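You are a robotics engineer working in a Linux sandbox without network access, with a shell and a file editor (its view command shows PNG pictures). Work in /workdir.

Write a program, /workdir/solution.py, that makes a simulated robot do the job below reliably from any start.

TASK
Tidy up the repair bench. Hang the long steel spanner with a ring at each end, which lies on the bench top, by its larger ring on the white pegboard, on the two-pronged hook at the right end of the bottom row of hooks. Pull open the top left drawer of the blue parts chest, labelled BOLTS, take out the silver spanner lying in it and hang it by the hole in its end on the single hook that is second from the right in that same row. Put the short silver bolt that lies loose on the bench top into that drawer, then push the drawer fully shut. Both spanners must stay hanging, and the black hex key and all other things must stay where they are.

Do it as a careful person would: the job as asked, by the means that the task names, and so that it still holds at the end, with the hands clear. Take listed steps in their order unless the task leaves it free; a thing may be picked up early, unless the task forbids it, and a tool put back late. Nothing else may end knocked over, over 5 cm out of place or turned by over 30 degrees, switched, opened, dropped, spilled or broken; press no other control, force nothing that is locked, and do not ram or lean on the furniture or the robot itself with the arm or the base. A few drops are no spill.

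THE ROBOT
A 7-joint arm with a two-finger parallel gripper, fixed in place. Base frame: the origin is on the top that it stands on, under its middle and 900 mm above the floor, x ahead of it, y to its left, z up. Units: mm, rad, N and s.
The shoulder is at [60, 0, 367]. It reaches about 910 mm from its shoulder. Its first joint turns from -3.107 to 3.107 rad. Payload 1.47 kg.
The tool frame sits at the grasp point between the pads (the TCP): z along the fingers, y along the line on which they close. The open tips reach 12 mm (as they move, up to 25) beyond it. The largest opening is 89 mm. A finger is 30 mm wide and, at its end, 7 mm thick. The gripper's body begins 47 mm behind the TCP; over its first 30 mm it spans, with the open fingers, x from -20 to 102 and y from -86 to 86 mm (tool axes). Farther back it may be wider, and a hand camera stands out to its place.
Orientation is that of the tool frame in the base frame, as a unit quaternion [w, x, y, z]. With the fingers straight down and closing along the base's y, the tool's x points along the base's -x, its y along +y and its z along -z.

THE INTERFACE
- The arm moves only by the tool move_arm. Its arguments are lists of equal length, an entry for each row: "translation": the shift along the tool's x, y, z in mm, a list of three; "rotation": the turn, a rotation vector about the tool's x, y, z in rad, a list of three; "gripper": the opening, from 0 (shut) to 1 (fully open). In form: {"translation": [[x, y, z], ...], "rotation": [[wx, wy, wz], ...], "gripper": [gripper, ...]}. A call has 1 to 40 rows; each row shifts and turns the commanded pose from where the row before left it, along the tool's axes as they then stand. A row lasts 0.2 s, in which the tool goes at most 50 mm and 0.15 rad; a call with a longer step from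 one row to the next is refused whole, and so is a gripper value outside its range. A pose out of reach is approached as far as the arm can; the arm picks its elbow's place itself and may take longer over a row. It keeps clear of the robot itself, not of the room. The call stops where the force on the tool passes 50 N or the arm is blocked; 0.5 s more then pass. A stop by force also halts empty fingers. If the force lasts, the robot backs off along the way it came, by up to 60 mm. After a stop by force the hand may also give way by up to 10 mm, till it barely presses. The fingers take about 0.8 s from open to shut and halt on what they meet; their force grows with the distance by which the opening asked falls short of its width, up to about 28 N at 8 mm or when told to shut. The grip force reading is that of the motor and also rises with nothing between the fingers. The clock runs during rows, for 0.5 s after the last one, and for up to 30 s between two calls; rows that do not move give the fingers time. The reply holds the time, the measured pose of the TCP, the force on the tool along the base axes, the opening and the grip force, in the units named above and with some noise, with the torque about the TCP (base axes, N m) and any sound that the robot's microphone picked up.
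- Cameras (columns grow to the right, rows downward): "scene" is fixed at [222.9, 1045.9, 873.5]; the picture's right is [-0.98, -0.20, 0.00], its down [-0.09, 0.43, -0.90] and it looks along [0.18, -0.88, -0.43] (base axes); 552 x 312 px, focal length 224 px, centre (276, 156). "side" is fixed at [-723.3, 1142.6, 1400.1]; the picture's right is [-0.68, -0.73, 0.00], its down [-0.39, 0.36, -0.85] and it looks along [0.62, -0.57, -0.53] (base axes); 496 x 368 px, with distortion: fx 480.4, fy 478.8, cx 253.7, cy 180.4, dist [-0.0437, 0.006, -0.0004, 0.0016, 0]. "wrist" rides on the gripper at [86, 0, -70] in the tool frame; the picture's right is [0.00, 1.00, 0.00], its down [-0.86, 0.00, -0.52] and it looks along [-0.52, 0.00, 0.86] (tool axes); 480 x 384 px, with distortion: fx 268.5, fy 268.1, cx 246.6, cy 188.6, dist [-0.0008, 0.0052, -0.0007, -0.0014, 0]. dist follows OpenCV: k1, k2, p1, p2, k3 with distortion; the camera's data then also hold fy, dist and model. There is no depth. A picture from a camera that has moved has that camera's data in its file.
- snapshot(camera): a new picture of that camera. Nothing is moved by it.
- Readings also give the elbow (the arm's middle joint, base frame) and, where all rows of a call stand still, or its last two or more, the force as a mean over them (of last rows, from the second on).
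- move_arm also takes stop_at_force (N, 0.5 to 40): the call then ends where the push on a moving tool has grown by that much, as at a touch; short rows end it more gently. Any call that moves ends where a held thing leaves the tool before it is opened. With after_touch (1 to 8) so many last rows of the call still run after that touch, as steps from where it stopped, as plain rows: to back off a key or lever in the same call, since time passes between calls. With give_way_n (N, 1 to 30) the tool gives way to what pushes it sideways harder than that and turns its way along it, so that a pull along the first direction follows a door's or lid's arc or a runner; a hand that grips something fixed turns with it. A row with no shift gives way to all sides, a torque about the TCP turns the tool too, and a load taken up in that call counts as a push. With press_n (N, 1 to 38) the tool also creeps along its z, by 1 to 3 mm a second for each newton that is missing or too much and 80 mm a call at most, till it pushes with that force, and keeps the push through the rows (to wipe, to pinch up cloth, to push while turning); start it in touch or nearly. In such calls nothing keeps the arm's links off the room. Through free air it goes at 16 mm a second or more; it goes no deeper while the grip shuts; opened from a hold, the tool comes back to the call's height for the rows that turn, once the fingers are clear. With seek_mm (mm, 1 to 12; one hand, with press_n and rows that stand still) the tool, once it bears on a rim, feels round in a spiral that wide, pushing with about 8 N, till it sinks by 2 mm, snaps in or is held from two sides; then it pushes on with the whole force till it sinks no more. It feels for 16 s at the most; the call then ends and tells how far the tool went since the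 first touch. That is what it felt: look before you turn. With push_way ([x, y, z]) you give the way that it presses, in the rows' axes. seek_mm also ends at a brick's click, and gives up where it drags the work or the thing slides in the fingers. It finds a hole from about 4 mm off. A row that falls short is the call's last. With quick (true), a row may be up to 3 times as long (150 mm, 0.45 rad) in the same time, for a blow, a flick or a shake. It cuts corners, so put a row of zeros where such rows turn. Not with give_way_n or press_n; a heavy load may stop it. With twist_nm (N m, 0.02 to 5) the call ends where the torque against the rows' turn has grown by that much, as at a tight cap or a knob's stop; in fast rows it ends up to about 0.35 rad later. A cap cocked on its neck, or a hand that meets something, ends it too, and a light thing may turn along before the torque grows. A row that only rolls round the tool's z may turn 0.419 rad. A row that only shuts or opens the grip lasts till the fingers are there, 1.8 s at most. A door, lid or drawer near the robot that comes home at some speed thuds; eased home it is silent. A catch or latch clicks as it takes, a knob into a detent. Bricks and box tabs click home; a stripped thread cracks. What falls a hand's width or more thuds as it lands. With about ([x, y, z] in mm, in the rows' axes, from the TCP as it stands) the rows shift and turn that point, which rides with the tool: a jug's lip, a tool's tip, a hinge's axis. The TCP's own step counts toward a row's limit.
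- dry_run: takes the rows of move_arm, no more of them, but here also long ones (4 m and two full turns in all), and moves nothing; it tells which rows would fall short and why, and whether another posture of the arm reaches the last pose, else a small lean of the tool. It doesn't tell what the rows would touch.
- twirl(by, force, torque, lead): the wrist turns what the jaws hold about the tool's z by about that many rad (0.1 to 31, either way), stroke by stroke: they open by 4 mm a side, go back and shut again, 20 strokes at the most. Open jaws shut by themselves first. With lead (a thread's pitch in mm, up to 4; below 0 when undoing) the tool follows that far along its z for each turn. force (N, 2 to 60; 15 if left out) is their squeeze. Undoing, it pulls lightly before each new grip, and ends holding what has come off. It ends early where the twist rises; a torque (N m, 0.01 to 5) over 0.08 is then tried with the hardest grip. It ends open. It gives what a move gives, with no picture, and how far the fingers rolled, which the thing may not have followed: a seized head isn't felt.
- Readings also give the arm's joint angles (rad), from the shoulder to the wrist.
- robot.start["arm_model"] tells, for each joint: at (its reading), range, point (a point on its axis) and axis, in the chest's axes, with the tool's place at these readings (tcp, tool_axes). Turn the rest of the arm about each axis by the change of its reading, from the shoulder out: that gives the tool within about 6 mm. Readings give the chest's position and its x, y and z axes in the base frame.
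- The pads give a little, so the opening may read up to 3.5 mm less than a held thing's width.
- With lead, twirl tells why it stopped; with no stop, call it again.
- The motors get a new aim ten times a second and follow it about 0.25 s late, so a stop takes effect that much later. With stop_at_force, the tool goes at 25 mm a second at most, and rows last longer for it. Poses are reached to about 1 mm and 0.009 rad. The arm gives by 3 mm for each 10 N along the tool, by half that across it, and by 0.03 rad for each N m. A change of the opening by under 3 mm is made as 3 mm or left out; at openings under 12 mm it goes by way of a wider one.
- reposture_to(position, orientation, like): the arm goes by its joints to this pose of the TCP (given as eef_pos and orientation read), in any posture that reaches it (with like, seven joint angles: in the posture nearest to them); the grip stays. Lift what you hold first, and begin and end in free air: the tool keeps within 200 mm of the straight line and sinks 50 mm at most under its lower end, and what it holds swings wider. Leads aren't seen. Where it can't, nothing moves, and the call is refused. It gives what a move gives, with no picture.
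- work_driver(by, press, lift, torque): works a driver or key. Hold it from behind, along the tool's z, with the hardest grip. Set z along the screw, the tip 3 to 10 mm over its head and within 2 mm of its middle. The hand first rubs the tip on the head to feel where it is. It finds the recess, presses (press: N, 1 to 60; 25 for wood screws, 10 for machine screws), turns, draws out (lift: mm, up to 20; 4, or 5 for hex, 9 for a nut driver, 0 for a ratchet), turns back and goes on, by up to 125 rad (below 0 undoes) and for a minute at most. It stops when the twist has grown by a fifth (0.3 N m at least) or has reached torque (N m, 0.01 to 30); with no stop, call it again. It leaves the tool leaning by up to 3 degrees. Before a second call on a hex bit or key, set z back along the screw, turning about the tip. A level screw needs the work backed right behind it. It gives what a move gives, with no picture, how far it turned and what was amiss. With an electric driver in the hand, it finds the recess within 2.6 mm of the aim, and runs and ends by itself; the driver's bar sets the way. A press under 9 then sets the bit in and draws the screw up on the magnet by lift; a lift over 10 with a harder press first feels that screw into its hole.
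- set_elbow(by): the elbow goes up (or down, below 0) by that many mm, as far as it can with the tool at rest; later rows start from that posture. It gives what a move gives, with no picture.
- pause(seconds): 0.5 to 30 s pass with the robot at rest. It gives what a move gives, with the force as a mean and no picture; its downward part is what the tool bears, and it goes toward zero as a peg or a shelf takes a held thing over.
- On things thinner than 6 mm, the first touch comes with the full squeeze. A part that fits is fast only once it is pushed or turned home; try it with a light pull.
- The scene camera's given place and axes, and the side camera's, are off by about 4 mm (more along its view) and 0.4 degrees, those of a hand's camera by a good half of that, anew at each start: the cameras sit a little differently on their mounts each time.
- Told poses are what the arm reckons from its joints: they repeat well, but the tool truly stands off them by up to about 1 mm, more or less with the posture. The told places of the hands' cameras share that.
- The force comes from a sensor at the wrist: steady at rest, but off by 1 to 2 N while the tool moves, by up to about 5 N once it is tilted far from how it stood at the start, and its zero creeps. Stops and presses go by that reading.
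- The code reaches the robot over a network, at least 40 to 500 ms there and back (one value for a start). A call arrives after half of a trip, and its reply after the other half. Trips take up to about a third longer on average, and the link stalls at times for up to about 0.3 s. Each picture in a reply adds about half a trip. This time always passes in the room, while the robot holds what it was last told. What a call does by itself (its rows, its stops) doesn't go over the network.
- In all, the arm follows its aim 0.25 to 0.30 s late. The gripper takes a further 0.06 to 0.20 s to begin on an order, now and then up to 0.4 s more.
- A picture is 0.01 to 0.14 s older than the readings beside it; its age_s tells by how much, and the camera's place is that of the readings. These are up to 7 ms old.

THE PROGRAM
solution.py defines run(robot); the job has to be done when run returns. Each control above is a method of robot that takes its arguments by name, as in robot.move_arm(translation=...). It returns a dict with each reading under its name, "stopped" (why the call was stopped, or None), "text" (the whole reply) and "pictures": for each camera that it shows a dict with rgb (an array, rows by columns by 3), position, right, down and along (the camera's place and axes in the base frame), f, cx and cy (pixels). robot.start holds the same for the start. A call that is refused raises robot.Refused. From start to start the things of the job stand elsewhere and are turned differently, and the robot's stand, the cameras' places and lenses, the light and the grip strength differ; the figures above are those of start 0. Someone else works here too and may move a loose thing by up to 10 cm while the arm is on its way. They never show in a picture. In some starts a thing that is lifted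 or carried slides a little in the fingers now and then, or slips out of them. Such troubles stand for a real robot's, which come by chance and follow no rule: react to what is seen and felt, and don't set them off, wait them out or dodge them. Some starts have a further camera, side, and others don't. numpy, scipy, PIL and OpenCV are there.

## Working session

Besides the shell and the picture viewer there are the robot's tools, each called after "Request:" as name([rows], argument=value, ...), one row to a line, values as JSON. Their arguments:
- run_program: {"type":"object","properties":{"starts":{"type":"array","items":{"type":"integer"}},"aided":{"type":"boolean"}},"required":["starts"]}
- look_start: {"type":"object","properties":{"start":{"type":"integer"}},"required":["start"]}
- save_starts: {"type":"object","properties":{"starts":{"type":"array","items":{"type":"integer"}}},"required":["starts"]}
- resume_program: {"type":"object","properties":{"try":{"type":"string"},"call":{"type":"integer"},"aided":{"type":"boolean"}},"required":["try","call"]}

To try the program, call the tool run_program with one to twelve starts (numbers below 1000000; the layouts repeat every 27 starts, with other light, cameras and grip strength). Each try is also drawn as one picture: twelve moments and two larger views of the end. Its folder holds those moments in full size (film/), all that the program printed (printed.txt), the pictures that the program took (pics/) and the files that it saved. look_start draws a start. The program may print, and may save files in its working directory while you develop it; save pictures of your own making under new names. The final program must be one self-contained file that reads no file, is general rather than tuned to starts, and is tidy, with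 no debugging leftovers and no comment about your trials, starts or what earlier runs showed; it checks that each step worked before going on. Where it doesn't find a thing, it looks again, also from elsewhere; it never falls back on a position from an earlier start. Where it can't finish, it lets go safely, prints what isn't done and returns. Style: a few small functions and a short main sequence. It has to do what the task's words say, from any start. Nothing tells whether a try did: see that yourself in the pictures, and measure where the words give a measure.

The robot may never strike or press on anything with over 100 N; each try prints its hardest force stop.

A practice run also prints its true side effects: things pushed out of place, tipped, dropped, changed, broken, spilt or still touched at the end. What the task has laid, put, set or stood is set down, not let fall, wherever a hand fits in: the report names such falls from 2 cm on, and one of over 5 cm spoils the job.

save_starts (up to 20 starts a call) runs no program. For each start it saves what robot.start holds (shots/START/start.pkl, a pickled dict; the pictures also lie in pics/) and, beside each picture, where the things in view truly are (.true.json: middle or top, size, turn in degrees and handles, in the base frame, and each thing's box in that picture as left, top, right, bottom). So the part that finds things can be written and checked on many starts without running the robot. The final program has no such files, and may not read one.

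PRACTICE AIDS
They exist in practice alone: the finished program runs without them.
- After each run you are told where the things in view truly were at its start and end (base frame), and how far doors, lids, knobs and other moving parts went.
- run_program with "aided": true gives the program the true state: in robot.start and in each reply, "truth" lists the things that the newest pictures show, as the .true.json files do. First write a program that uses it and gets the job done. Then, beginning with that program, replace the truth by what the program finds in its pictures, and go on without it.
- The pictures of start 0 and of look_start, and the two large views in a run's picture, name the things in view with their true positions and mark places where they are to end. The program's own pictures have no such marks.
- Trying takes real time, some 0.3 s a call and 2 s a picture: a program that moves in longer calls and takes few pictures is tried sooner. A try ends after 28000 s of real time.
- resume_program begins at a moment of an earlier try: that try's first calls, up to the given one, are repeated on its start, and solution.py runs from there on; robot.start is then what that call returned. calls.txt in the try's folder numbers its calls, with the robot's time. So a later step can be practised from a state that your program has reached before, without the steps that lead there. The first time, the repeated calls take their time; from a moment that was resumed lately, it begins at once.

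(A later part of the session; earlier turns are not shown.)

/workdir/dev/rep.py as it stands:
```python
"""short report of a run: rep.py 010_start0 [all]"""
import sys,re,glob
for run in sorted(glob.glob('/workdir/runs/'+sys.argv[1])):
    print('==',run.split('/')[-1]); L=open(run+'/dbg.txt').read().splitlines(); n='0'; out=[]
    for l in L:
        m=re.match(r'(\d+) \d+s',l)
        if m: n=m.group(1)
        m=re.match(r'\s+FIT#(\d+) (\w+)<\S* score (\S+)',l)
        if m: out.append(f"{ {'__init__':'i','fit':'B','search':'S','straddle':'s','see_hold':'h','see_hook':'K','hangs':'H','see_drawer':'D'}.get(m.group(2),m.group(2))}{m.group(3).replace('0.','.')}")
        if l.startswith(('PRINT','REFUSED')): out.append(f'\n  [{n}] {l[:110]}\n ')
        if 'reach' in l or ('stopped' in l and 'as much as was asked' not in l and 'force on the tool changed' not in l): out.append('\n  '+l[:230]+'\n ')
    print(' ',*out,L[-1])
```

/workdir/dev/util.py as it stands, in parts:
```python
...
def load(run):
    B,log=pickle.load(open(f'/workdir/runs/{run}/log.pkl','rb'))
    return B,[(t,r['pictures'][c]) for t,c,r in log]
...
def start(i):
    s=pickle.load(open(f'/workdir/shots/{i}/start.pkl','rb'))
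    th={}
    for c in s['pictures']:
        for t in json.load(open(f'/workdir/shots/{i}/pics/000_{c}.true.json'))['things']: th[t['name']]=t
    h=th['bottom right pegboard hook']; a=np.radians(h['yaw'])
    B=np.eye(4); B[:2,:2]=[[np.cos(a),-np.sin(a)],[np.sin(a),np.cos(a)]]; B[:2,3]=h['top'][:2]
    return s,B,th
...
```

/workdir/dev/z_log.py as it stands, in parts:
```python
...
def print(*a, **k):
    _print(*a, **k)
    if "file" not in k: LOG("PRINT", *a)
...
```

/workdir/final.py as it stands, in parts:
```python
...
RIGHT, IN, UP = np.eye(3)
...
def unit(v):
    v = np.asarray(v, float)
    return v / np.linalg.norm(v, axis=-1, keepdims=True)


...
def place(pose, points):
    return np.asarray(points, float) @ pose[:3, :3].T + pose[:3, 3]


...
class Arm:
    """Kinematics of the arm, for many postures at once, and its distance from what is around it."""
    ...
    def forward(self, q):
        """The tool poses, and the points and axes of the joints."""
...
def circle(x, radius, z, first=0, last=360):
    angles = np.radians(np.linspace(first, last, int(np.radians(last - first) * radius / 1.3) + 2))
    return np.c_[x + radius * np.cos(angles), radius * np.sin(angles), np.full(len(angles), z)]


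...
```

View /workdir/runs/012_start0/film.png

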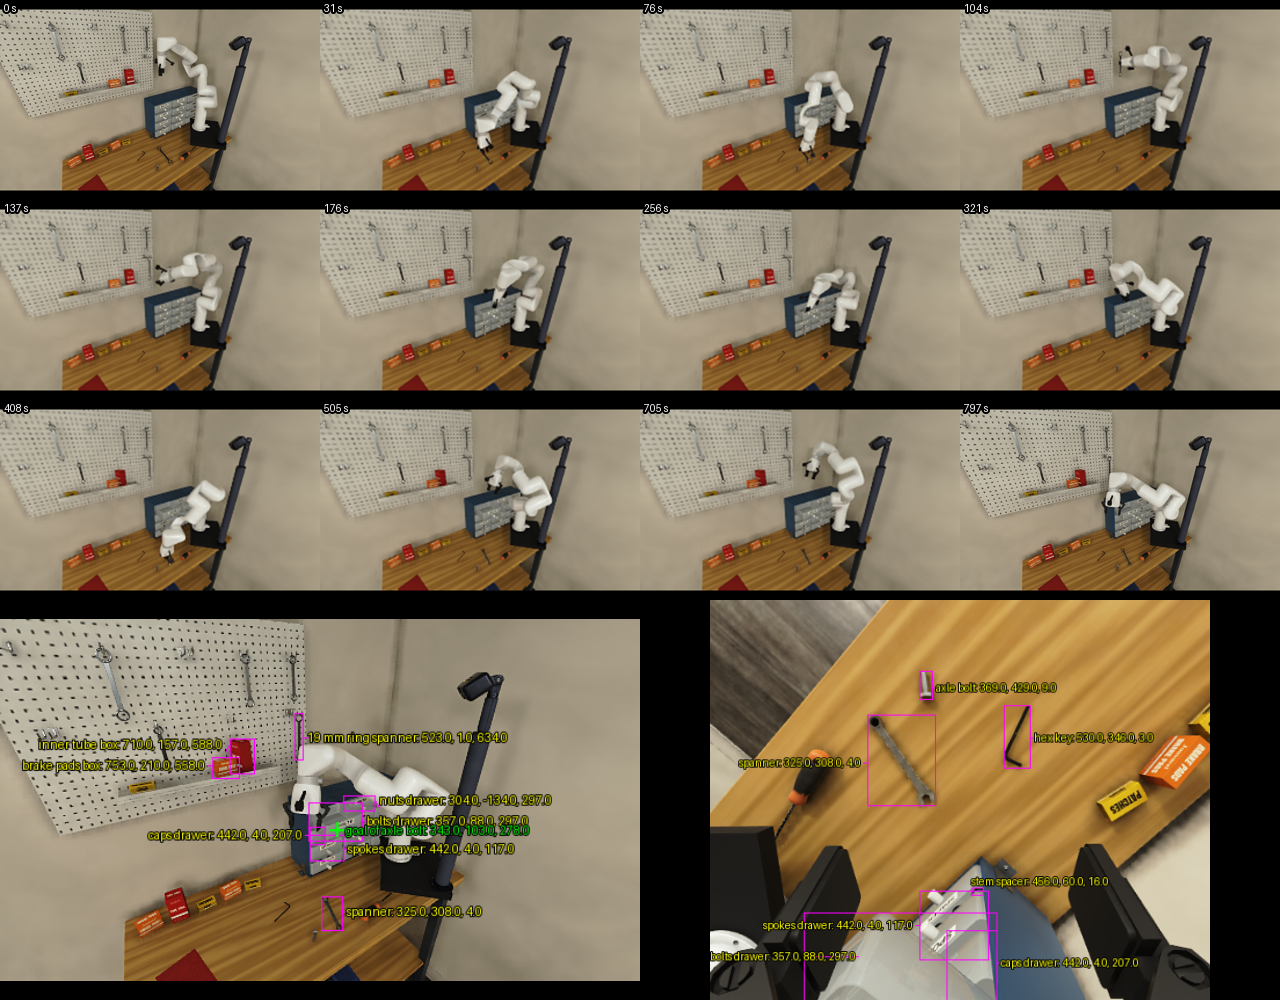

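```bash
cd /workdir && awk '/^(9[0-9]|1[0-5][0-9]) /{p=1} /^150 /{exit} p' runs/012_start0/dbg.txt | grep -v "truth\|CAND" | cut -c1-210 | sed -n '1,200p' | grep -v "search<" | tail -62; cat runs/012_start0/printed.txt | head -3; ls runs/012_start0
```

```text
98 271s follow<travel R [ 103.6 -119.8  442.6] F [-0.8 -0.1  1. ] op 0.0 21.5 [1.1, -0.7, -0.2, 2.3, -0.5, 1.6, 1.8] 
99 273s grip<look_at 1 [ 103.7 -119.7  442.7] F [-0.6 -0.1  1.1] op 88.8 0.0  
101 282s follow<travel R [  -8.3 -217.   495.7] F [ 0.3 -0.4 -0.4] op 88.8 0.1 [0.5, -0.4, 0.2, 2.0, 0.1, 1.4, 1.7] 
102 284s follow<travel R [-101.5 -236.6  531.1] F [-0.1 -0.5 -0.3] op 88.8 0.0 [-0.3, -0.4, 0.8, 1.8, 0.6, 1.3, 1.8] 
103 286s follow<travel R [-214.5 -195.4  540.8] F [ 0.5 -0.6 -0.6] op 88.8 0.0 [-1.1, -0.4, 1.4, 1.6, 1.0, 1.2, 1.9] 
104 288s follow<travel R [108.8 -57.6 430.2] F [-0.2 -0.2 -0.1] op 88.8 0.1 [-1.5, -1.3, 0.8, 2.1, 0.8, 2.2, 2.7] 
   FIT#39 straddle<pick_up score 0.63 at [ 29.7 -50.7 283. ] yaw 164.5 d [-2.9  0.3  0. ] [0.  0.  0.1]
   FIT#40 straddle<pick_up score 0.43 at [172.1 -92.6 283. ] yaw -17.7 d [ 1.7 -2.3  0. ] [ 0.   0.  -2.1]
106 291s grip<straddle 1 [108.6 -57.4 429.9] F [-0.4 -0.4 -0.2] op 64.0 0.1  
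107 296s move<go 9 [116.7 -69.1 335.3] F [ 0.1 -0.1  0. ] op 64.0 0.0  
108 299s move<touch 3 [120.4 -72.6 307.8] F [-0.6 -0.   0.6] op 64.0 0.1  
109 302s move<touch 18 [119.6 -74.1 300.4] F [ 0.4 -0.6  0.6] op 64.0 0.1  stopped in row 11: the force on the tool changed by as much as was asked; t
110 303s move<straddle 2 [119.5 -73.9 301.5] F [ 0.1 -0.4  0. ] op 64.0 0.0  
111 310s move<pick_up 26 [113.7 -54.6 304.5] F [-0.5 -0.4  0.5] op 24.8 0.1  
112 311s grip<pick_up 1 [113.9 -54.6 304.4] F [-0.4 -0.4  0.4] op 30.0 0.1  
113 318s move<go 10 [114.4 -55.  435.7] F [-0.2  0.1  0.1] op 30.0 0.1  
114 320s follow<travel R [ 58.2 -75.2 442. ] F [-0.1 -0.   0.4] op 30.0 0.1 [-1.4, -1.2, 1.0, 1.8, 0.7, 2.2, 1.8] 
115 322s grip<look_at 1 [ 58.4 -75.  442. ] F [-0.   0.1  0.3] op 88.8 0.1  
117 328s follow<travel R [ 98.8 -64.2 449.5] F [-0.3 -0.  -0.1] op 88.8 0.0 [-1.4, -1.3, 0.8, 2.0, 0.7, 2.1, 1.2] 
118 330s follow<travel R [137.3 -61.5 454.4] F [0.  0.  0.1] op 88.8 0.1 [-1.3, -1.4, 0.6, 2.2, 0.7, 2.0, 0.6] 
REFUSED reposture_to it found no way there; nothing moved [-1.34, -1.55, 0.44, 2.39, 0.78, 2.04, -0.09]
119 332s move<follow 6 [170.4 -63.  454.6] F [-0.4 -0.   0.6] op 88.8 0.0  
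120 334s follow<travel R [196.  -66.2 446.6] F [-0.4 -0.2  0.5] op 88.8 0.0 [-1.2, -1.6, 0.3, 2.6, 0.8, 1.9, -0.7] 
REFUSED reposture_to it found no way there; nothing moved [-1.24, -1.68, 0.47, 2.5, 0.92, 2.01, -0.77]
121 337s move<follow 6 [139.9 -79.  430.3] F [-0.4 -0.1  0.5] op 88.8 0.1  
   FIT#43 straddle<pick_up score 0.90 at [ 52.4   2.  283. ] yaw 137.6 d [-0.2  0.2  0. ] [0.  0.  0.4]
   FIT#44 straddle<pick_up score 0.57 at [ 160.3 -100.2  283. ] yaw -45.0 d [-0.9 -2.1  0. ] [ 0.   0.  -2.2]
123 340s grip<straddle 1 [139.3 -78.3 430. ] F [-0.6  0.1  0.4] op 25.7 0.1  
124 345s move<go 9 [116.6 -57.1 340.6] F [-0.1 -0.1  0.4] op 25.7 0.0  
   FIT#45 straddle<pick_up score 0.83 at [ 52.5   2.3 283. ] yaw 137.7 d [ 0.1 -0.2  0. ] [0.  0.  0.1]
126 349s move<touch 3 [109.6 -48.8 313. ] F [-0.6 -0.3  0.7] op 25.7 0.0  
127 352s move<touch 17 [107.3 -47.6 307.2] F [-0.1 -0.   0.8] op 25.7 0.4  stopped in row 11: the force on the tool changed by as much as was asked; t
128 353s move<straddle 2 [107.6 -47.6 308.1] F [-0.1 -0.3  0.4] op 25.7 0.1  
129 355s grip<pick_up 1 [107.6 -47.6 308.1] F [-0.1 -0.   0.5] op 13.5 28.1  
130 362s move<go 14 [103.6 -59.  442.2] F [-0.2 -0.2 -0.7] op 13.5 27.8  
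REFUSED reposture_to it found no way there; nothing moved [-1.43, -1.68, 0.54, 1.88, 0.88, 1.28, -0.91]
131 369s move<follow 16 [-17.2 -49.  696.2] F [-1.2  0.1  1. ] op 13.5 28.3  
132 372s follow<travel R [ 46.   93.8 702.8] F [ 1.9 -4.6 -1.7] op 13.2 27.8 [-1.4, -1.2, 1.0, 1.8, -0.2, 1.0, 0.0] the force on the tool passed its limit at 63 N (the readings are from after
133 376s follow<travel R [-73.6  23.8 696.1] F [-1.1  0.2  0.6] op 13.2 27.8 [-1.0, -0.5, 1.5, 1.7, -1.2, 1.4, 0.6] 
134 378s follow<travel R [-154.2   62.9  644.6] F [-1.2 -0.2  0.7] op 13.2 27.5 [-1.4, -0.7, 1.7, 1.6, -1.2, 1.2, 0.9] 
135 380s follow<travel R [-232.7   34.8  663.6] F [-1.1 -0.9  0.5] op 13.2 27.1 [-1.5, -0.7, 1.8, 1.5, -1.3, 1.0, 1.4] 
   FIT#46 see_hold<see_hold score 0.14 at [-0.7 -1.8 23. ] yaw 2.3 d [-5.6  1.8  2.7] [-3.  -6.2 -2.4]
   FIT#47 see_hold<see_hold score 0.23 at [ 2.4 -1.8 23.5] yaw 2.6 d [-2.5  1.8  3.2] [-2.8 12.1 -1.9]
   FIT#48 see_hold<see_hold score 0.55 at [ 0.7  0.3 28.3] yaw -1.1 d [-2.5 -0.3 -1.8] [ -2.7 -14.9   0.8]
   HOLD ring in tool [30.1 -0.3 30.9] pitch 5.2 true-believed (tool) [31.4 -1.2  1.2]
137 383s move<go 7 [-163.4   31.3  748.1] F [-1.3 -0.4  0.7] op 13.2 28.3  
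   FIT#49 see_hold<see_hold score 0.65 at [ 7.2  0.4 25.7] yaw -2.7 d [ 6.8 -0.5  3.2] [ -1.4 -14.9   0.8]
   HOLD ring in tool [36.8 -1.  20.6] pitch -9.7 true-believed (tool) [23.7 -3.3 -7.9]
   FIT#50 see_hook<aim_at_hook score 0.65 at [-218.4  123.5  719.7] yaw -1.0 d [-1.4  2.1 -2.1] [ 0.  0. -1.]
139 387s move<go 17 [-180.6   28.   744.2] F [-0.9 -0.4  0.5] op 13.2 28.0   out of reach, approached as far as the arm can: row 6 (row 6: the arm is stretched; short by 4.0 mm and 0.105 rad)
PRINT Trouble: the hand did not get where it should
140 389s move<go 6 [-166.6   29.4  748. ] F [-1.2 -0.5  0.8] op 13.2 28.1  
PRINT Trouble: the arm found no way
141 392s follow<travel R [-200.5    9.5  570.9] F [-1.1  0.1  0.9] op 13.2 28.3 [-1.3, -0.7, 1.6, 1.6, -0.3, 1.0, 0.2] 
142 393s follow<travel R [-195.1  -63.3  403.4] F [-0.8  0.1  0.3] op 13.2 27.8 [-1.2, -0.6, 1.7, 1.8, -0.0, 0.9, -0.4] 
143 395s follow<travel R [-142.9 -161.1  263.4] F [0.1 0.2 0.3] op 13.2 27.7 [-1.1, -0.6, 1.9, 2.0, 0.2, 0.9, -0.9] 
144 397s follow<travel R [ -48.2 -254.2  158.9] F [-0.5  0.2 -0.5] op 13.2 28.4 [-1.0, -0.5, 2.0, 2.2, 0.4, 0.8, -1.5] 
145 403s move<touch 10 [ -38.3 -236.5   39.2] F [-0.4 -0.8  1.6] op 13.2 27.5  
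146 408s move<touch 19 [ -35.5 -235.3   26.4] F [-0.4 -0.2  0.6] op 13.2 27.7  stopped in row 18: the force on the tool changed by as much as was asked; t
147 409s grip<release 1 [ -35.5 -235.3   26.8] F [-0.3 -0.3  1.1] op 24.3 0.0  
148 416s move<go 10 [ -49.3 -254.   159. ] F [-0.5 -0.2  0. ] op 24.3 0.1  
149 422s follow<travel R [-172.  -143.7  307.8] F [-0.2 -0.4 -0.4] op 24.3 0.1 [-1.2, -0.6, 1.6, 2.0, 1.0, 1.1, -1.9] 
Trouble: the ring spanner slipped out of the fingers
Trouble: the silver spanner slipped out of the fingers
Trouble: the hand did not get where it should
calls.txt
dbg.txt
film
film.png
log.pkl
pics
printed.txt
solution.py
```

```bash
cd /workdir && python dev/rep.py '012_start[23]' | tr -s '\n ' ' ' | cut -c1-3000; echo; python dev/rep.py '012_start4' | tr -s '\n ' ' ' | cut -c1-1200; echo; grep -h HOLD runs/012_*/dbg.txt
```

```text
== 012_start2 i1.21 B.51 B.42 S.67 S.68 s.73 s.70 s.70 h1.03 h.81 h.12 h1.15 h.78 h.13 K.64 h1.06 h.69 h.12 K.58 H1.06 D.80 D.63 D.55 S.98 S.64 s.96 s.68 S.91 S.57 s.97 s.64 s.69 h.72 h.57 h.20 h.79 h.55 h.20 K.80 h.85 h.56 h.11 K.63 H.64 S.67 S.50 s.79 s.78 s.71 S.80 S.58 D.48 D.78 D.53 [131] PRINT The bench is tidy. cpu 39.172733793 == 012_start3 i1.27 B.51 B.41 S.64 S.60 s.67 s.66 s.69 h.96 h.73 h.17 h1.00 h.81 h.16 K.55 h.99 h1.00 h.07 K.55 H.97 D.77 D.57 D.49 S.81 S.51 s.69 s.40 S.91 S.51 s.93 s.50 s.84 h.56 h.41 h.63 h.55 K.65 h.98 h.48 K.47 H.57 S.71 S.53 s.75 s.52 s.62 S.59 S.47 D.49 D.79 D.59 [130] PRINT The bench is tidy. cpu 40.452898595 

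== 012_start4 i1.42 B.58 B.47 S.69 S.65 s.70 s.67 s.72 20 51s move<go 10 [ -32.1 -218.8 113.2] F [-0.4 0. -0.1] op 0.0 19.4 stopped in row 7: the held thing left the tool; the commanded pose is now t heard: thud [20] PRINT Trouble: the ring spanner slipped out of the fingers S.69 S.67 s.71 s.68 s.72 35 87s move<go 10 [ -32.1 -221.2 75.6] F [ 0.1 -0.1 -0.2] op 0.0 20.4 stopped in row 4: the held thing left the tool; the commanded pose is now t [35] PRINT Trouble: the ring spanner slipped out of the fingers S.67 S.66 s.72 s.70 s.74 [54] REFUSED reposture_to it found no way there; nothing moved [1.42, -1.68, -0.85, 2.19, -0.81, 0.68, 0.2] h1.06 h.77 h.11 h1.20 h.80 h.11 K.61 h1.00 h.65 h.06 K.57 H1.08 D.75 D.43 D.31 S.98 S.62 s.96 s.60 s.87 95 233s move<go 14 [123.4 -63.9 339.6] F [ 0.3 0.6 -0.4] op 0.0 18.9 stopped in row 5: the held thing left the tool; the commanded pose is now t [95] PRINT Trouble: the silver spanner slipped out of the fingers S.88 S.54 s.89 s.59 S.90 S.54 s.91 s.61 s.73 [123] REFUSED reposture_to it found no way there; nothing moved [1.25, -1.54, -0.47, 2.39, -1.16, 0.89, 0.48] [124] REFUSED reposture_to it found no way there; nothing moved [1.61, -1.73, -0.44, 2

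   HOLD ring in tool [65.4 -0.2 10.1] pitch -11.4 true-believed (tool) [ 0.2 -0.7  3.5]
   HOLD ring in tool [64.8  0.7 10. ] pitch -9.8 true-believed (tool) [ 0.6 -0.3  5.5]
   HOLD ring in tool [65.2 -0.  10.2] pitch -9.2 true-believed (tool) [ 0.6 -0.3  6.3]
   HOLD ring in tool [30.1 -0.3 30.9] pitch 5.2 true-believed (tool) [31.4 -1.2  1.2]
   HOLD ring in tool [36.8 -1.  20.6] pitch -9.7 true-believed (tool) [23.7 -3.3 -7.9]
   HOLD ring in tool [61.9  0.5 19.5] pitch 0.2 true-believed (tool) [ 0.4 -1.2  3.3]
   HOLD ring in tool [62.1  0.7 19.7] pitch 1.2 true-believed (tool) [ 0.9 -1.1  4.6]
   HOLD ring in tool [61.8  0.6 19.8] pitch 1.0 true-believed (tool) [ 0.1 -0.6  4.2]
   HOLD ring in tool [58.9  2.2 55.8] pitch 29.0 true-believed (tool) [-3.  -0.2  5.2]
   HOLD ring in tool [60.4  3.  52.9] pitch 26.7 true-believed (tool) [-2.3  1.1  5.3]
   HOLD ring in tool [59.7  2.2 52.7] pitch 24.1 true-believed (tool) [-0.2  0.5  2. ]
   HOLD ring in tool [61.7  0.1 20.2] pitch -2.3 true-believed (tool) [ 0.4 -1.2 -0.3]
   HOLD ring in tool [61.6  0.2 21.7] pitch 2.1 true-believed (tool) [ 0.4 -1.   3.5]
   HOLD ring in tool [58.   0.3 23.5] pitch 7.4 true-believed (tool) [-0.6  0.7 11.1]
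   HOLD ring in tool [49.7  1.8 50.2] pitch 21.3 true-believed (tool) [ 0.   0.4 -2.3]
   HOLD ring in tool [44.   0.4 53.5] pitch 26.4 true-believed (tool) [ 0.3 -0.7 -1. ]
   HOLD ring in tool [46.4  0.5 49.8] pitch 16.5 true-believed (tool) [  2.5   0.8 -10. ]
   HOLD ring in tool [60.  -0.5 20.5] pitch -0.4 true-believed (tool) [ 0.9 -0.2  1.8]
   HOLD ring in tool [59.9 -0.4 20.5] pitch 0.6 true-believed (tool) [1.2 0.1 2.7]
   HOLD ring in tool [60.1 -0.2 21. ] pitch -0.4 true-believed (tool) [1.2 0.7 1.3]
   HOLD ring in tool [55.  -0.5 20.3] pitch -2.9 true-believed (tool) [-0.7  0.6  0.9]
   HOLD ring in tool [55.  -0.2 19.9] pitch -2.6 true-believed (tool) [-0.3  0.6  1.5]
   HOLD ring in tool [52.  -0.8 22.4] pitch -3.8 true-believed (tool) [ 0.7 -0.2 -1.5]
```

```bash
cd /workdir && cat > dev/t_calls.py <<'E'
import sys,pickle; sys.path.insert(0,'/workdir')
import numpy as np
from final import *
np.set_printoptions(precision=2,suppress=True,linewidth=200)
run,a,b=sys.argv[1],int(sys.argv[2]),int(sys.argv[3])
S=pickle.load(open(f'/workdir/runs/{run}/log.pkl','rb'))
for n,name,who,k,r,O,dr,th,held in S['calls']:
    if a<=n<=b:
        print(n,name,who,'q',np.array(r['joint angles']),'pos',place(np.linalg.inv(O),r['eef_pos']).round(0), 'F',np.array(r['contact_force']))
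        if name=='reposture_to': print('     like',np.array(k['like']),'to',place(np.linalg.inv(O),k['position']).round(0))
        if len(sys.argv)>4: print('    ',r['text'][:600])
E
python dev/t_calls.py 012_start0 129 135; python dev/t_calls.py 012_start0 132 132 t; sed -n 128,136p runs/012_start0/calls.txt | cut -c1-250
```

```text
129 move_arm grip<pick_up q [-1.07 -1.84  0.87  2.76  1.25  1.81 -0.69] pos [108. -48. 308.] F [0.1 0.1 0.5]
130 move_arm move<go q [-1.24 -1.42  0.55  2.4   1.    1.96 -1.25] pos [104. -59. 442.] F [ 0.   0.3 -0.7]
131 move_arm move<follow q [-1.56 -1.75  0.43  1.87  1.01  1.38 -0.98] pos [-17. -49. 696.] F [0.9 0.8 1. ]
132 reposture_to follow<travel q [-1.36 -1.23  0.98  1.85 -0.24  1.02  0.03] pos [ 46.  94. 703.] F [-4.6  1.9 -1.7]
     like [-1.55 -1.64  1.02  1.78  0.75  0.46 -0.33] to [-198.   34.  665.]
133 reposture_to follow<travel q [-1.03 -0.55  1.49  1.68 -1.19  1.41  0.61] pos [-74.  24. 696.] F [0.9 0.6 0.6]
     like [-1.24 -1.2   1.13  1.75 -0.41  0.95  0.22] to [-74.  24. 696.]
134 reposture_to follow<travel q [-1.4  -0.67  1.74  1.6  -1.19  1.21  0.9 ] pos [-154.   63.  645.] F [0.7 1.  0.7]
     like [-1.37 -0.92  1.5   1.63 -0.9   1.    0.8 ] to [-154.   63.  645.]
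135 reposture_to follow<travel q [-1.49 -0.69  1.81  1.5  -1.34  1.01  1.36] pos [-233.   35.  664.] F [0.2 1.4 0.5]
     like [-1.5  -0.64  1.88  1.5  -1.39  1.06  1.38] to [-232.   34.  664.]
132 reposture_to follow<travel q [-1.36 -1.23  0.98  1.85 -0.24  1.02  0.03] pos [ 46.  94. 703.] F [-4.6  1.9 -1.7]
     like [-1.55 -1.64  1.02  1.78  0.75  0.46 -0.33] to [-198.   34.  665.]
     time_s: 372.1
eef_pos: [491.4, 34.8, 704.3]
orientation: [0.64, 0.706, -0.078, 0.295]
contact_force: [-4.6, 1.9, -1.7]
torque: [0.28, -0.05, -0.25]
opening: 13.2
finger_force: 27.8
joint angles: [-1.363, -1.232, 0.983, 1.85, -0.243, 1.019, 0.031]
elbow: [48.0, 270.0, 492.1]
chest position: [0.1, -0.0, 367.1]
chest axes: [[1.0, 0.0, 0.0001], [0.0, 1.0, 0.0], [-0.0001, 0.0, 1.0]]
hardest press of base, trunk or arm so far: 36 N
stops so far: 1, the hardest at 63 N
stopped: the force on the tool passed its limit at 63 N (the readings are from after the stop); the commanded pose is now the measure
128 353.2 s move_arm
129 354.9 s move_arm
130 361.8 s move_arm
131 369.2 s move_arm
132 372.1 s reposture_to
133 376.2 s reposture_to
134 377.8 s reposture_to
135 379.5 s reposture_to
136 380.1 s snapshot
```

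```bash
cd /workdir && cat > dev/t_rep.py <<'E'
import sys,pickle,glob; sys.path.insert(0,'/workdir')
import numpy as np
from final import *
np.set_printoptions(precision=2,suppress=True,linewidth=200)
rows=[]
for run in sorted(glob.glob('/workdir/runs/012_*')):
    S=pickle.load(open(f'{run}/log.pkl','rb')); prev=None
    for n,name,who,k,r,O,dr,th,held in S['calls']:
        if name=='reposture_to' and prev is not None:
            q=np.array(r['joint angles']); d=np.abs(q-k['like']).max(); dt=r['time_s']-prev['time_s']
            rows.append((run[-6:],n,d,dt,np.abs(np.array(k['like'])-prev['joint angles']).max(),np.linalg.norm(np.array(r['eef_pos'])-prev['eef_pos']),r['text'][:0]))
        prev=r
rows.sort(key=lambda r:-r[2])
print(len(rows))
for r in rows[:25]: print(r[0],r[1],'dev %.2f dt %.1f dq %.2f dist %.0f'%r[2:6])
print(np.percentile([r[2] for r in rows],[50,75,90,95]))
E
python dev/t_rep.py; grep -h REFUSED runs/012_*/dbg.txt | awk '{$1="";$2=""; print}' | sed 's/.*moved//' | sort | uniq | awk 'NR%4==0' | head -30
```

```text
300
start0 132 dev 1.00 dt 2.9 dq 0.93 dist 156
start4 54 dev 0.94 dt 2.4 dq 0.55 dist 184
start0 133 dev 0.78 dt 4.1 dq 0.19 dist 139
start2 23 dev 0.66 dt 2.2 dq 0.79 dist 188
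start3 19 dev 0.62 dt 2.0 dq 0.56 dist 126
start4 68 dev 0.62 dt 3.2 dq 0.59 dist 72
start3 20 dev 0.57 dt 1.5 dq 0.77 dist 95
start2 80 dev 0.45 dt 3.1 dq 0.89 dist 217
start3 82 dev 0.41 dt 2.1 dq 0.56 dist 187
start3 83 dev 0.41 dt 1.6 dq 0.61 dist 113
start0 134 dev 0.29 dt 1.6 dq 0.41 dist 103
start3 33 dev 0.29 dt 3.3 dq 0.57 dist 180
start0 232 dev 0.24 dt 8.1 dq 0.49 dist 217
start0 167 dev 0.23 dt 7.7 dq 0.48 dist 212
start0 189 dev 0.19 dt 8.0 dq 0.49 dist 214
start2 81 dev 0.19 dt 1.8 dq 0.63 dist 186
start0 213 dev 0.19 dt 6.0 dq 0.14 dist 40
start4 146 dev 0.19 dt 1.7 dq 0.54 dist 168
start3 84 dev 0.15 dt 1.6 dq 0.59 dist 106
start0 20 dev 0.15 dt 8.9 dq 0.74 dist 134
start4 196 dev 0.14 dt 4.2 dq 0.83 dist 281
start4 179 dev 0.14 dt 4.3 dq 0.85 dist 281
start0 16 dev 0.14 dt 3.2 dq 0.71 dist 38
start0 237 dev 0.13 dt 5.6 dq 0.42 dist 138
start4 53 dev 0.13 dt 1.6 dq 0.51 dist 151
[0.03 0.09 0.12 0.19]
 [-1.51, -1.52, 0.42, 2.41, 0.94, 2.26, -1.7]
 [-1.53, -1.53, 0.42, 2.41, 0.94, 2.28, -1.71]
 [-1.55, -1.37, 0.45, 2.29, 0.94, 2.22, -1.7]
 [-1.57, -1.38, 0.45, 2.29, 0.94, 2.23, -1.71]
 [-1.58, -1.39, 0.45, 2.29, 0.94, 2.25, -1.72]
```

```bash
cd /workdir && cat > dev/t_rep2.py <<'E'
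import sys,pickle,glob,re; sys.path.insert(0,'/workdir'); sys.path.insert(0,'/workdir/dev')
import numpy as np
from final import *
np.set_printoptions(precision=2,suppress=True,linewidth=220)
seen=[]
for run in sorted(glob.glob('/workdir/runs/012_*')):
    s=pickle.load(open(f"/workdir/shots/{run.split('start')[1]}/start.pkl",'rb')); arm=Arm(s)
    S=pickle.load(open(f'{run}/log.pkl','rb')); prev=None
    for n,name,who,k,r,O,dr,th,held in S['calls']:
        if name=='reposture_to' and prev is not None:
            q=np.array(r['joint angles']); like=np.array(k['like']); d=np.abs(q-like).max(); dt=r['time_s']-prev['time_s']; q0=np.array(prev['joint angles'])
            if d>0.2 or (dt>5.5 and n<240 and 'start0' in run):
                print(run[-6:],n,'dt %.1f'%dt,'from',q0,'like',like,'got',q,'elbow',arm.forward(like[None])[1][0,3].round(0))
        prev=r
print(s['arm_model']['range'])
E
python dev/t_rep2.py; grep -h REFUSED runs/01[012]_*/dbg.txt | sed 's/.*moved//' | python -c "
import sys,numpy as np
seen=[]
for l in sys.stdin:
    q=np.array(eval(l))
    if all(np.abs(q-s)[:6].max()>0.15 for s in seen): seen.append(q); print(q.tolist())"
```

```text
start0 6 dt 8.8 from [ 1.29  0.18 -0.88  1.74  0.46  1.45 -2.05] like [ 1.77  0.27 -1.05  2.42  0.7   0.72 -2.19] got [ 1.69  0.23 -0.96  2.43  0.65  0.69 -2.15] elbow [ 84. 110. 643.]
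start0 20 dt 8.9 from [ 1.24 -0.24 -0.66  2.15  0.17  1.   -1.08] like [ 0.71  0.    0.08  2.26 -0.19  0.88 -0.93] got [ 0.85  0.01 -0.07  2.25 -0.19  0.89 -0.93] elbow [ 98.  38. 660.]
start0 66 dt 7.4 from [ 0.73 -0.71  0.07  2.35 -0.3   1.5   1.6 ] like [ 0.96 -0.81 -0.12  2.33 -0.38  1.57  0.74] got [ 0.93 -0.8  -0.11  2.33 -0.36  1.56  0.72] elbow [ -36. -147.  607.]
start0 101 dt 8.5 from [ 1.13 -0.72 -0.18  2.33 -0.46  1.59  1.78] like [ 0.54 -0.45  0.23  2.02  0.13  1.39  1.68] got [ 0.52 -0.45  0.25  2.01  0.14  1.4   1.68] elbow [-15. -32. 653.]
start0 132 dt 2.9 from [-1.56 -1.75  0.43  1.87  1.01  1.38 -0.98] like [-1.55 -1.64  1.02  1.78  0.75  0.46 -0.33] got [-1.36 -1.23  0.98  1.85 -0.24  1.02  0.03] elbow [ 99. 295. 375.]
start0 133 dt 4.1 from [-1.36 -1.23  0.98  1.85 -0.24  1.02  0.03] like [-1.24 -1.2   1.13  1.75 -0.41  0.95  0.22] got [-1.03 -0.55  1.49  1.68 -1.19  1.41  0.61] elbow [ 20. 267. 493.]
start0 134 dt 1.6 from [-1.03 -0.55  1.49  1.68 -1.19  1.41  0.61] like [-1.37 -0.92  1.5   1.63 -0.9   1.    0.8 ] got [-1.4  -0.67  1.74  1.6  -1.19  1.21  0.9 ] elbow [ 66. 237. 547.]
start0 149 dt 6.2 from [-1.04 -0.52  2.01  2.25  0.46  0.85 -1.48] like [-1.21 -0.64  1.62  1.99  1.04  1.09 -1.89] got [-1.21 -0.6   1.64  2.    1.01  1.06 -1.87] elbow [ 47. 185. 600.]
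start0 156 dt 6.2 from [-1.44 -1.32  0.46  2.31  0.91  2.13 -1.63] like [-1.67 -0.9   0.5   1.9   0.82  2.12 -1.73] got [-1.55 -0.86  0.49  1.92  0.78  2.05 -1.66] elbow [105. 199. 584.]
start0 164 dt 6.6 from [-1.55 -0.85  0.49  1.91  0.77  2.05 -1.66] like [-1.5  -1.07  0.49  1.92  0.94  2.17 -1.88] got [-1.38 -1.01  0.5   1.93  0.88  2.09 -1.82] elbow [ 68. 236. 548.]
start0 167 dt 7.7 from [-1.38 -1.32  1.01  2.01  1.44  2.06 -1.83] like [-1.5  -1.5   0.53  2.33  1.05  2.24 -1.74] got [-1.27 -1.37  0.56  2.36  0.98  2.03 -1.61] elbow [ 66. 290. 433.]
start0 172 dt 6.1 from [-1.45 -1.32  0.46  2.3   0.91  2.13 -1.64] like [-1.67 -0.91  0.51  1.9   0.82  2.12 -1.73] got [-1.55 -0.86  0.49  1.92  0.78  2.06 -1.66] elbow [105. 199. 584.]
start0 186 dt 8.1 from [-1.55 -0.85  0.49  1.91  0.77  2.05 -1.66] like [-1.55 -0.98  0.6   1.86  0.83  2.3  -1.75] got [-1.43 -0.92  0.6   1.88  0.79  2.22 -1.68] elbow [ 85. 220. 566.]
start0 189 dt 8.0 from [-1.37 -1.31  1.01  2.01  1.42  2.04 -1.83] like [-1.49 -1.49  0.52  2.33  1.03  2.24 -1.71] got [-1.29 -1.38  0.55  2.35  0.97  2.06 -1.61] elbow [ 62. 290. 435.]
start0 192 dt 5.8 from [-1.27 -1.43  0.44  2.45  0.89  2.08 -1.56] like [-1.56 -1.38  0.45  2.29  0.94  2.23 -1.71] got [-1.44 -1.32  0.46  2.31  0.91  2.14 -1.64] elbow [ 80. 279. 469.]
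start0 208 dt 7.6 from [-1.56 -0.86  0.49  1.91  0.78  2.06 -1.67] like [-1.6  -1.16  0.5   1.91  0.99  2.21 -1.83] got [-1.49 -1.1   0.52  1.92  0.94  2.12 -1.77] elbow [ 93. 249. 527.]
start0 213 dt 6.0 from [-1.41 -1.47  0.44  2.42  0.92  2.18 -1.64] like [-1.55 -1.38  0.45  2.29  0.94  2.22 -1.7 ] got [-1.36 -1.29  0.46  2.32  0.88  2.07 -1.59] elbow [ 78. 279. 470.]
start0 227 dt 5.6 from [-1.39 -1.3   0.46  2.31  0.89  2.09 -1.62] like [-1.67 -0.9   0.51  1.9   0.82  2.12 -1.73] got [-1.55 -0.85  0.49  1.92  0.78  2.05 -1.66] elbow [105. 199. 584.]
start0 229 dt 6.5 from [-1.55 -0.85  0.49  1.92  0.78  2.05 -1.66] like [-1.54 -0.93  0.56  2.03  1.11  2.37 -1.67] got [-1.42 -0.88  0.54  2.04  1.07  2.29 -1.62] elbow [ 81. 209. 578.]
start0 232 dt 8.1 from [-1.37 -1.31  1.01  2.01  1.43  2.05 -1.83] like [-1.51 -1.49  0.52  2.32  1.03  2.24 -1.74] got [-1.27 -1.35  0.56  2.35  0.95  2.03 -1.61] elbow [ 68. 289. 437.]
start0 235 dt 5.7 from [-1.26 -1.42  0.44  2.44  0.89  2.07 -1.55] like [-1.55 -1.38  0.45  2.29  0.94  2.22 -1.71] got [-1.44 -1.32  0.46  2.31  0.91  2.13 -1.64] elbow [ 78. 279. 470.]
start0 237 dt 5.6 from [-1.44 -1.32  0.46  2.31  0.91  2.13 -1.64] like [-1.68 -0.91  0.51  1.9   0.83  2.13 -1.73] got [-1.55 -0.85  0.49  1.92  0.77  2.05 -1.67] elbow [107. 199. 583.]
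start2 23 dt 2.2 from [ 1.25 -0.97 -1.57  1.55  0.05  0.89  0.13] like [ 1.36 -1.18 -1.24  1.45  0.14  1.03 -0.65] got [ 1.3  -0.74 -1.64  1.4   0.8   1.23 -0.99] elbow [  53. -269.  494.]
start2 80 dt 3.1 from [ 0.96 -0.95 -1.52  1.77 -0.09  0.74 -0.1 ] like [ 0.71 -1.03 -1.19  2.11  0.61  0.82 -0.98] got [ 0.52 -0.62 -1.25  2.05  1.06  1.13 -1.24] elbow [ -92. -194.  533.]
start3 19 dt 2.0 from [ 1.27  1.24 -2.    2.09  0.6   0.86 -0.89] like [ 1.06  1.56 -2.24  2.03  0.74  0.9  -0.33] got [ 1.33  1.19 -2.13  2.07  0.12  0.72  0.09] elbow [238. 236. 402.]
start3 20 dt 1.5 from [ 1.33  1.19 -2.13  2.07  0.12  0.72  0.09] like [ 0.82  1.71 -2.38  2.05  0.89  0.81  0.27] got [ 1.09  1.42 -2.24  2.1   0.32  0.59  0.64] elbow [287. 192. 365.]
start3 33 dt 3.3 from [ 1.29  1.57 -2.28  2.47  0.32  0.42  0.58] like [ 1.34  1.19 -1.97  2.24 -0.03  0.63  0.02] got [ 1.41  1.03 -1.98  2.23 -0.31  0.65  0.21] elbow [167. 246. 496.]
start3 82 dt 2.1 from [-1.46 -1.01  0.75  2.28  0.12  1.16 -0.52] like [-1.5  -1.03  1.1   2.07 -0.44  0.92 -0.06] got [-1.28 -0.68  1.11  2.03 -0.85  1.14  0.21] elbow [ 89. 242. 539.]
start3 83 dt 1.6 from [-1.28 -0.68  1.11  2.03 -0.85  1.14  0.21] like [-1.88 -0.96  1.31  1.83 -0.83  0.81  0.69] got [-1.81 -0.58  1.52  1.78 -1.24  1.13  0.86] elbow [180. 205. 547.]
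start4 54 dt 2.4 from [ 0.68 -1.53 -1.26  2.28 -0.61  1.11  1.4 ] like [ 1.07 -1.67 -1.03  2.23 -0.77  0.94  0.85] got [ 0.73 -1.05 -1.09  2.28  0.17  0.73  0.17] elbow [ -41. -280.  365.]
start4 68 dt 3.2 from [ 0.98 -1.38 -0.82  2.35 -0.04  0.58 -0.77] like [ 0.81 -1.16 -0.86  2.34  0.05  0.69 -0.18] got [ 0.44 -0.83 -0.71  2.3   0.67  0.85 -0.64] elbow [ -86. -212.  516.]
[[-3.05433, 3.05433], [-2.02458, 2.05949], [-3.05433, 3.05433], [-0.05236, 3.15905], [-3.05433, 3.05433], [-1.65806, 3.10669], [-3.05433, 3.05433]]
[1.21, 0.82, -0.93, 0.9, -1.21, 1.3, 1.56]
[1.15, 0.77, -0.76, 0.9, -1.35, 1.36, 1.57]
[1.5, -0.58, -1.31, 2.17, -1.58, 0.01, -1.43]
[1.38, -0.37, -1.25, 2.18, -1.52, 0.01, -1.16]
[2.32, -1.7, -0.84, 2.21, -1.02, 0.66, 0.36]
[1.42, -1.68, -0.85, 2.19, -0.82, 0.68, 0.2]
[1.36, -1.59, -0.5, 2.38, -0.99, 0.77, 0.7]
[1.52, -1.68, -0.46, 2.54, -1.23, 0.75, 0.51]
[-1.34, -1.55, 0.44, 2.39, 0.78, 2.04, -0.09]
[-1.43, -1.68, 0.54, 1.88, 0.88, 1.28, -0.91]
[-1.57, -1.55, 0.41, 2.41, 0.95, 2.32, -1.74]
[-1.56, -1.38, 0.45, 2.29, 0.94, 2.23, -1.71]
[1.25, -1.54, -0.47, 2.39, -1.16, 0.89, 0.48]
```

```bash
cd /workdir && cat > dev/t_rep3.py <<'E'
import sys,pickle,glob,re; sys.path.insert(0,'/workdir'); sys.path.insert(0,'/workdir/dev')
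import numpy as np
from final import *
import matplotlib
E
python -c "import matplotlib; print(matplotlib.__version__)"; cat > dev/t_rep3.py <<'E'
import sys,pickle,glob,re; sys.path.insert(0,'/workdir'); sys.path.insert(0,'/workdir/dev')
import numpy as np
from final import *
np.set_printoptions(precision=2,suppress=True,linewidth=220)
def swivel(arm,q):
    T,p,a=arm.forward(q[None]); S,E,W=p[0,1],p[0,3],p[0,5]
    u=unit(W-S); up=unit(UP-u*(u@UP)); e=E-S; e=e-u*(e@u)
    return np.degrees(np.arctan2(np.cross(up,e)@u,up@e)),E,W,T[0]
rows=[]
for run in sorted(glob.glob('/workdir/runs/012_*')):
    s=pickle.load(open(f"/workdir/shots/{run.split('start')[1]}/start.pkl",'rb')); arm=Arm(s)
    S=pickle.load(open(f'{run}/log.pkl','rb')); prev=None
    for n,name,who,k,r,O,dr,th,held in S['calls']:
        if name=='reposture_to' and prev is not None and not r['stopped']:
            q=np.array(r['joint angles']); like=np.array(k['like']); q0=np.array(prev['joint angles'])
            a,E,W,T=swivel(arm,like); b=swivel(arm,q)[0]; c=swivel(arm,q0)[0]
            rows.append((run[-1],n,c,a,b,E[2],W[2],np.hypot(*W[:2]),like,np.linalg.norm(T[:3,3]-k['position'])))
        prev=r
im=np.full((700,1000,3),255,np.uint8)
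for r in rows:
    cv2.circle(im,(int(500+r[3]*4),int(350-(r[4]-r[3])*8)),3,{'0':(255,0,0),'2':(0,160,0),'3':(0,0,255),'4':(0,0,0)}[r[0]],-1)
for x in range(-120,121,20): cv2.putText(im,str(x),(500+x*4-10,690),0,.4,(0,0,0))
for y in range(-40,41,10): cv2.putText(im,str(y),(5,350-y*8),0,.4,(0,0,0))
cv2.imwrite('v/a.png',im)
for r in sorted(rows,key=lambda r:-abs(r[3]))[:70:2]: print(r[0],r[1],'from %.0f like %.0f got %.0f Ez %.0f Wz %.0f Wr %.0f'%r[2:8],r[8])
E
python dev/t_rep3.py
```

```text
0 120 from -109 like -131 got -127 Ez 391 Wz 651 Wr 147 [-1.32 -1.66  0.26  2.58  0.82  2.   -0.74]
4 196 from 104 like 112 got 102 Ez 377 Wz 605 Wr 284 [ 0.96 -1.67 -0.74  2.43 -0.59  2.   -1.  ]
4 206 from 90 like 111 got 106 Ez 405 Wz 626 Wr 130 [ 1.37 -1.61 -0.27  2.7  -0.68  2.16  1.83]
0 189 from -91 like -111 got -97 Ez 435 Wz 682 Wr 251 [-1.49 -1.49  0.52  2.33  1.03  2.24 -1.71]
3 19 from -82 like -110 got -82 Ez 402 Wz 612 Wr 434 [ 1.06  1.56 -2.24  2.03  0.74  0.9  -0.33]
4 54 from 94 like 108 got 67 Ez 365 Wz 541 Wr 395 [ 1.07 -1.67 -1.03  2.23 -0.77  0.94  0.85]
4 177 from 92 like 107 got 104 Ez 385 Wz 597 Wr 154 [ 1.86 -1.68 -0.37  2.77 -0.21  1.74 -0.58]
4 138 from 122 like 106 got 105 Ez 386 Wz 593 Wr 89 [ 0.22 -1.68 -0.29  2.81 -0.35  1.65  0.11]
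4 140 from 105 like 106 got 106 Ez 387 Wz 593 Wr 89 [ 0.21 -1.67 -0.28  2.81 -0.35  1.65  0.1 ]
0 150 from -38 like -105 got -98 Ez 445 Wz 668 Wr 346 [-1.37 -1.44  0.76  2.13  1.32  1.83 -1.81]
0 170 from -98 like -104 got -96 Ez 469 Wz 710 Wr 225 [-1.56 -1.38  0.45  2.29  0.94  2.23 -1.71]
0 213 from -107 like -104 got -91 Ez 470 Wz 710 Wr 225 [-1.55 -1.38  0.45  2.29  0.94  2.22 -1.7 ]
4 148 from 94 like 102 got 100 Ez 369 Wz 519 Wr 328 [ 0.54 -1.65 -1.08  2.43 -0.86  1.96 -1.55]
0 252 from -83 like -102 got -105 Ez 435 Wz 625 Wr 421 [-1.46 -1.44  0.94  2.01  1.53  2.19 -1.84]
0 208 from -61 like -101 got -93 Ez 527 Wz 791 Wr 268 [-1.6  -1.16  0.5   1.91  0.99  2.21 -1.83]
4 181 from 102 like 101 got 101 Ez 408 Wz 590 Wr 295 [ 0.72 -1.55 -0.85  2.42 -0.64  1.95 -1.23]
4 193 from 88 like 100 got 102 Ez 388 Wz 582 Wr 172 [ 1.74 -1.66 -0.47  2.79 -0.44  1.78  0.03]
4 182 from 101 like 99 got 96 Ez 382 Wz 519 Wr 325 [ 0.51 -1.6  -1.09  2.44 -0.84  1.92 -1.58]
4 210 from 99 like 99 got 92 Ez 420 Wz 621 Wr 119 [ 1.15 -1.56 -0.25  2.72 -0.64  2.03  1.67]
4 204 from 83 like 98 got 90 Ez 363 Wz 528 Wr 221 [ 1.5  -1.71 -0.79  2.84 -1.19  2.06  1.92]
0 187 from -71 like -98 got -91 Ez 449 Wz 625 Wr 421 [-1.42 -1.39  0.97  2.01  1.48  2.13 -1.84]
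4 176 from 92 like 97 got 92 Ez 395 Wz 583 Wr 170 [ 1.72 -1.63 -0.47  2.79 -0.43  1.75  0.02]
4 192 from 93 like 95 got 88 Ez 390 Wz 565 Wr 189 [ 1.62 -1.64 -0.58  2.81 -0.68  1.83  0.64]
4 170 from 94 like 95 got 92 Ez 370 Wz 519 Wr 206 [ 0.94 -1.68 -0.8   2.88 -0.84  1.7   0.88]
4 169 from 95 like 94 got 94 Ez 373 Wz 511 Wr 216 [ 0.77 -1.66 -0.87  2.86 -0.82  1.71  0.35]
4 153 from 94 like 94 got 93 Ez 406 Wz 521 Wr 322 [ 0.47 -1.52 -1.1   2.45 -0.81  1.86 -1.63]
3 115 from -65 like -93 got -90 Ez 463 Wz 653 Wr 289 [-1.63 -1.38  0.69  2.35  0.6   1.67  0.43]
4 168 from 88 like 93 got 95 Ez 377 Wz 502 Wr 225 [ 0.59 -1.64 -0.94  2.84 -0.8   1.72 -0.19]
0 104 from -30 like -93 got -99 Ez 489 Wz 685 Wr 345 [-1.43 -1.27  0.78  2.1   0.78  2.15  2.72]
4 191 from 90 like 92 got 93 Ez 392 Wz 546 Wr 204 [ 1.51 -1.62 -0.68  2.83 -0.91  1.88  1.26]
4 159 from 88 like 90 got 88 Ez 419 Wz 521 Wr 320 [ 0.44 -1.47 -1.11  2.45 -0.79  1.83 -1.66]
4 175 from 84 like 90 got 92 Ez 404 Wz 565 Wr 186 [ 1.57 -1.59 -0.57  2.82 -0.66  1.77  0.62]
4 203 from 72 like 90 got 83 Ez 422 Wz 583 Wr 210 [ 1.27 -1.53 -0.62  2.72 -1.04  2.26  1.16]
4 165 from 88 like 89 got 86 Ez 424 Wz 522 Wr 319 [ 0.43 -1.45 -1.11  2.46 -0.78  1.81 -1.67]
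4 164 from 83 like 89 got 88 Ez 434 Wz 545 Wr 308 [ 0.46 -1.43 -1.03  2.46 -0.7   1.81 -1.62]Traceback (most recent call last):
  File "<string>", line 1, in <module>
    import matplotlib; print(matplotlib.__version__)
    ^^^^^^^^^^^^^^^^^
ModuleNotFoundError: No module named 'matplotlib'
```

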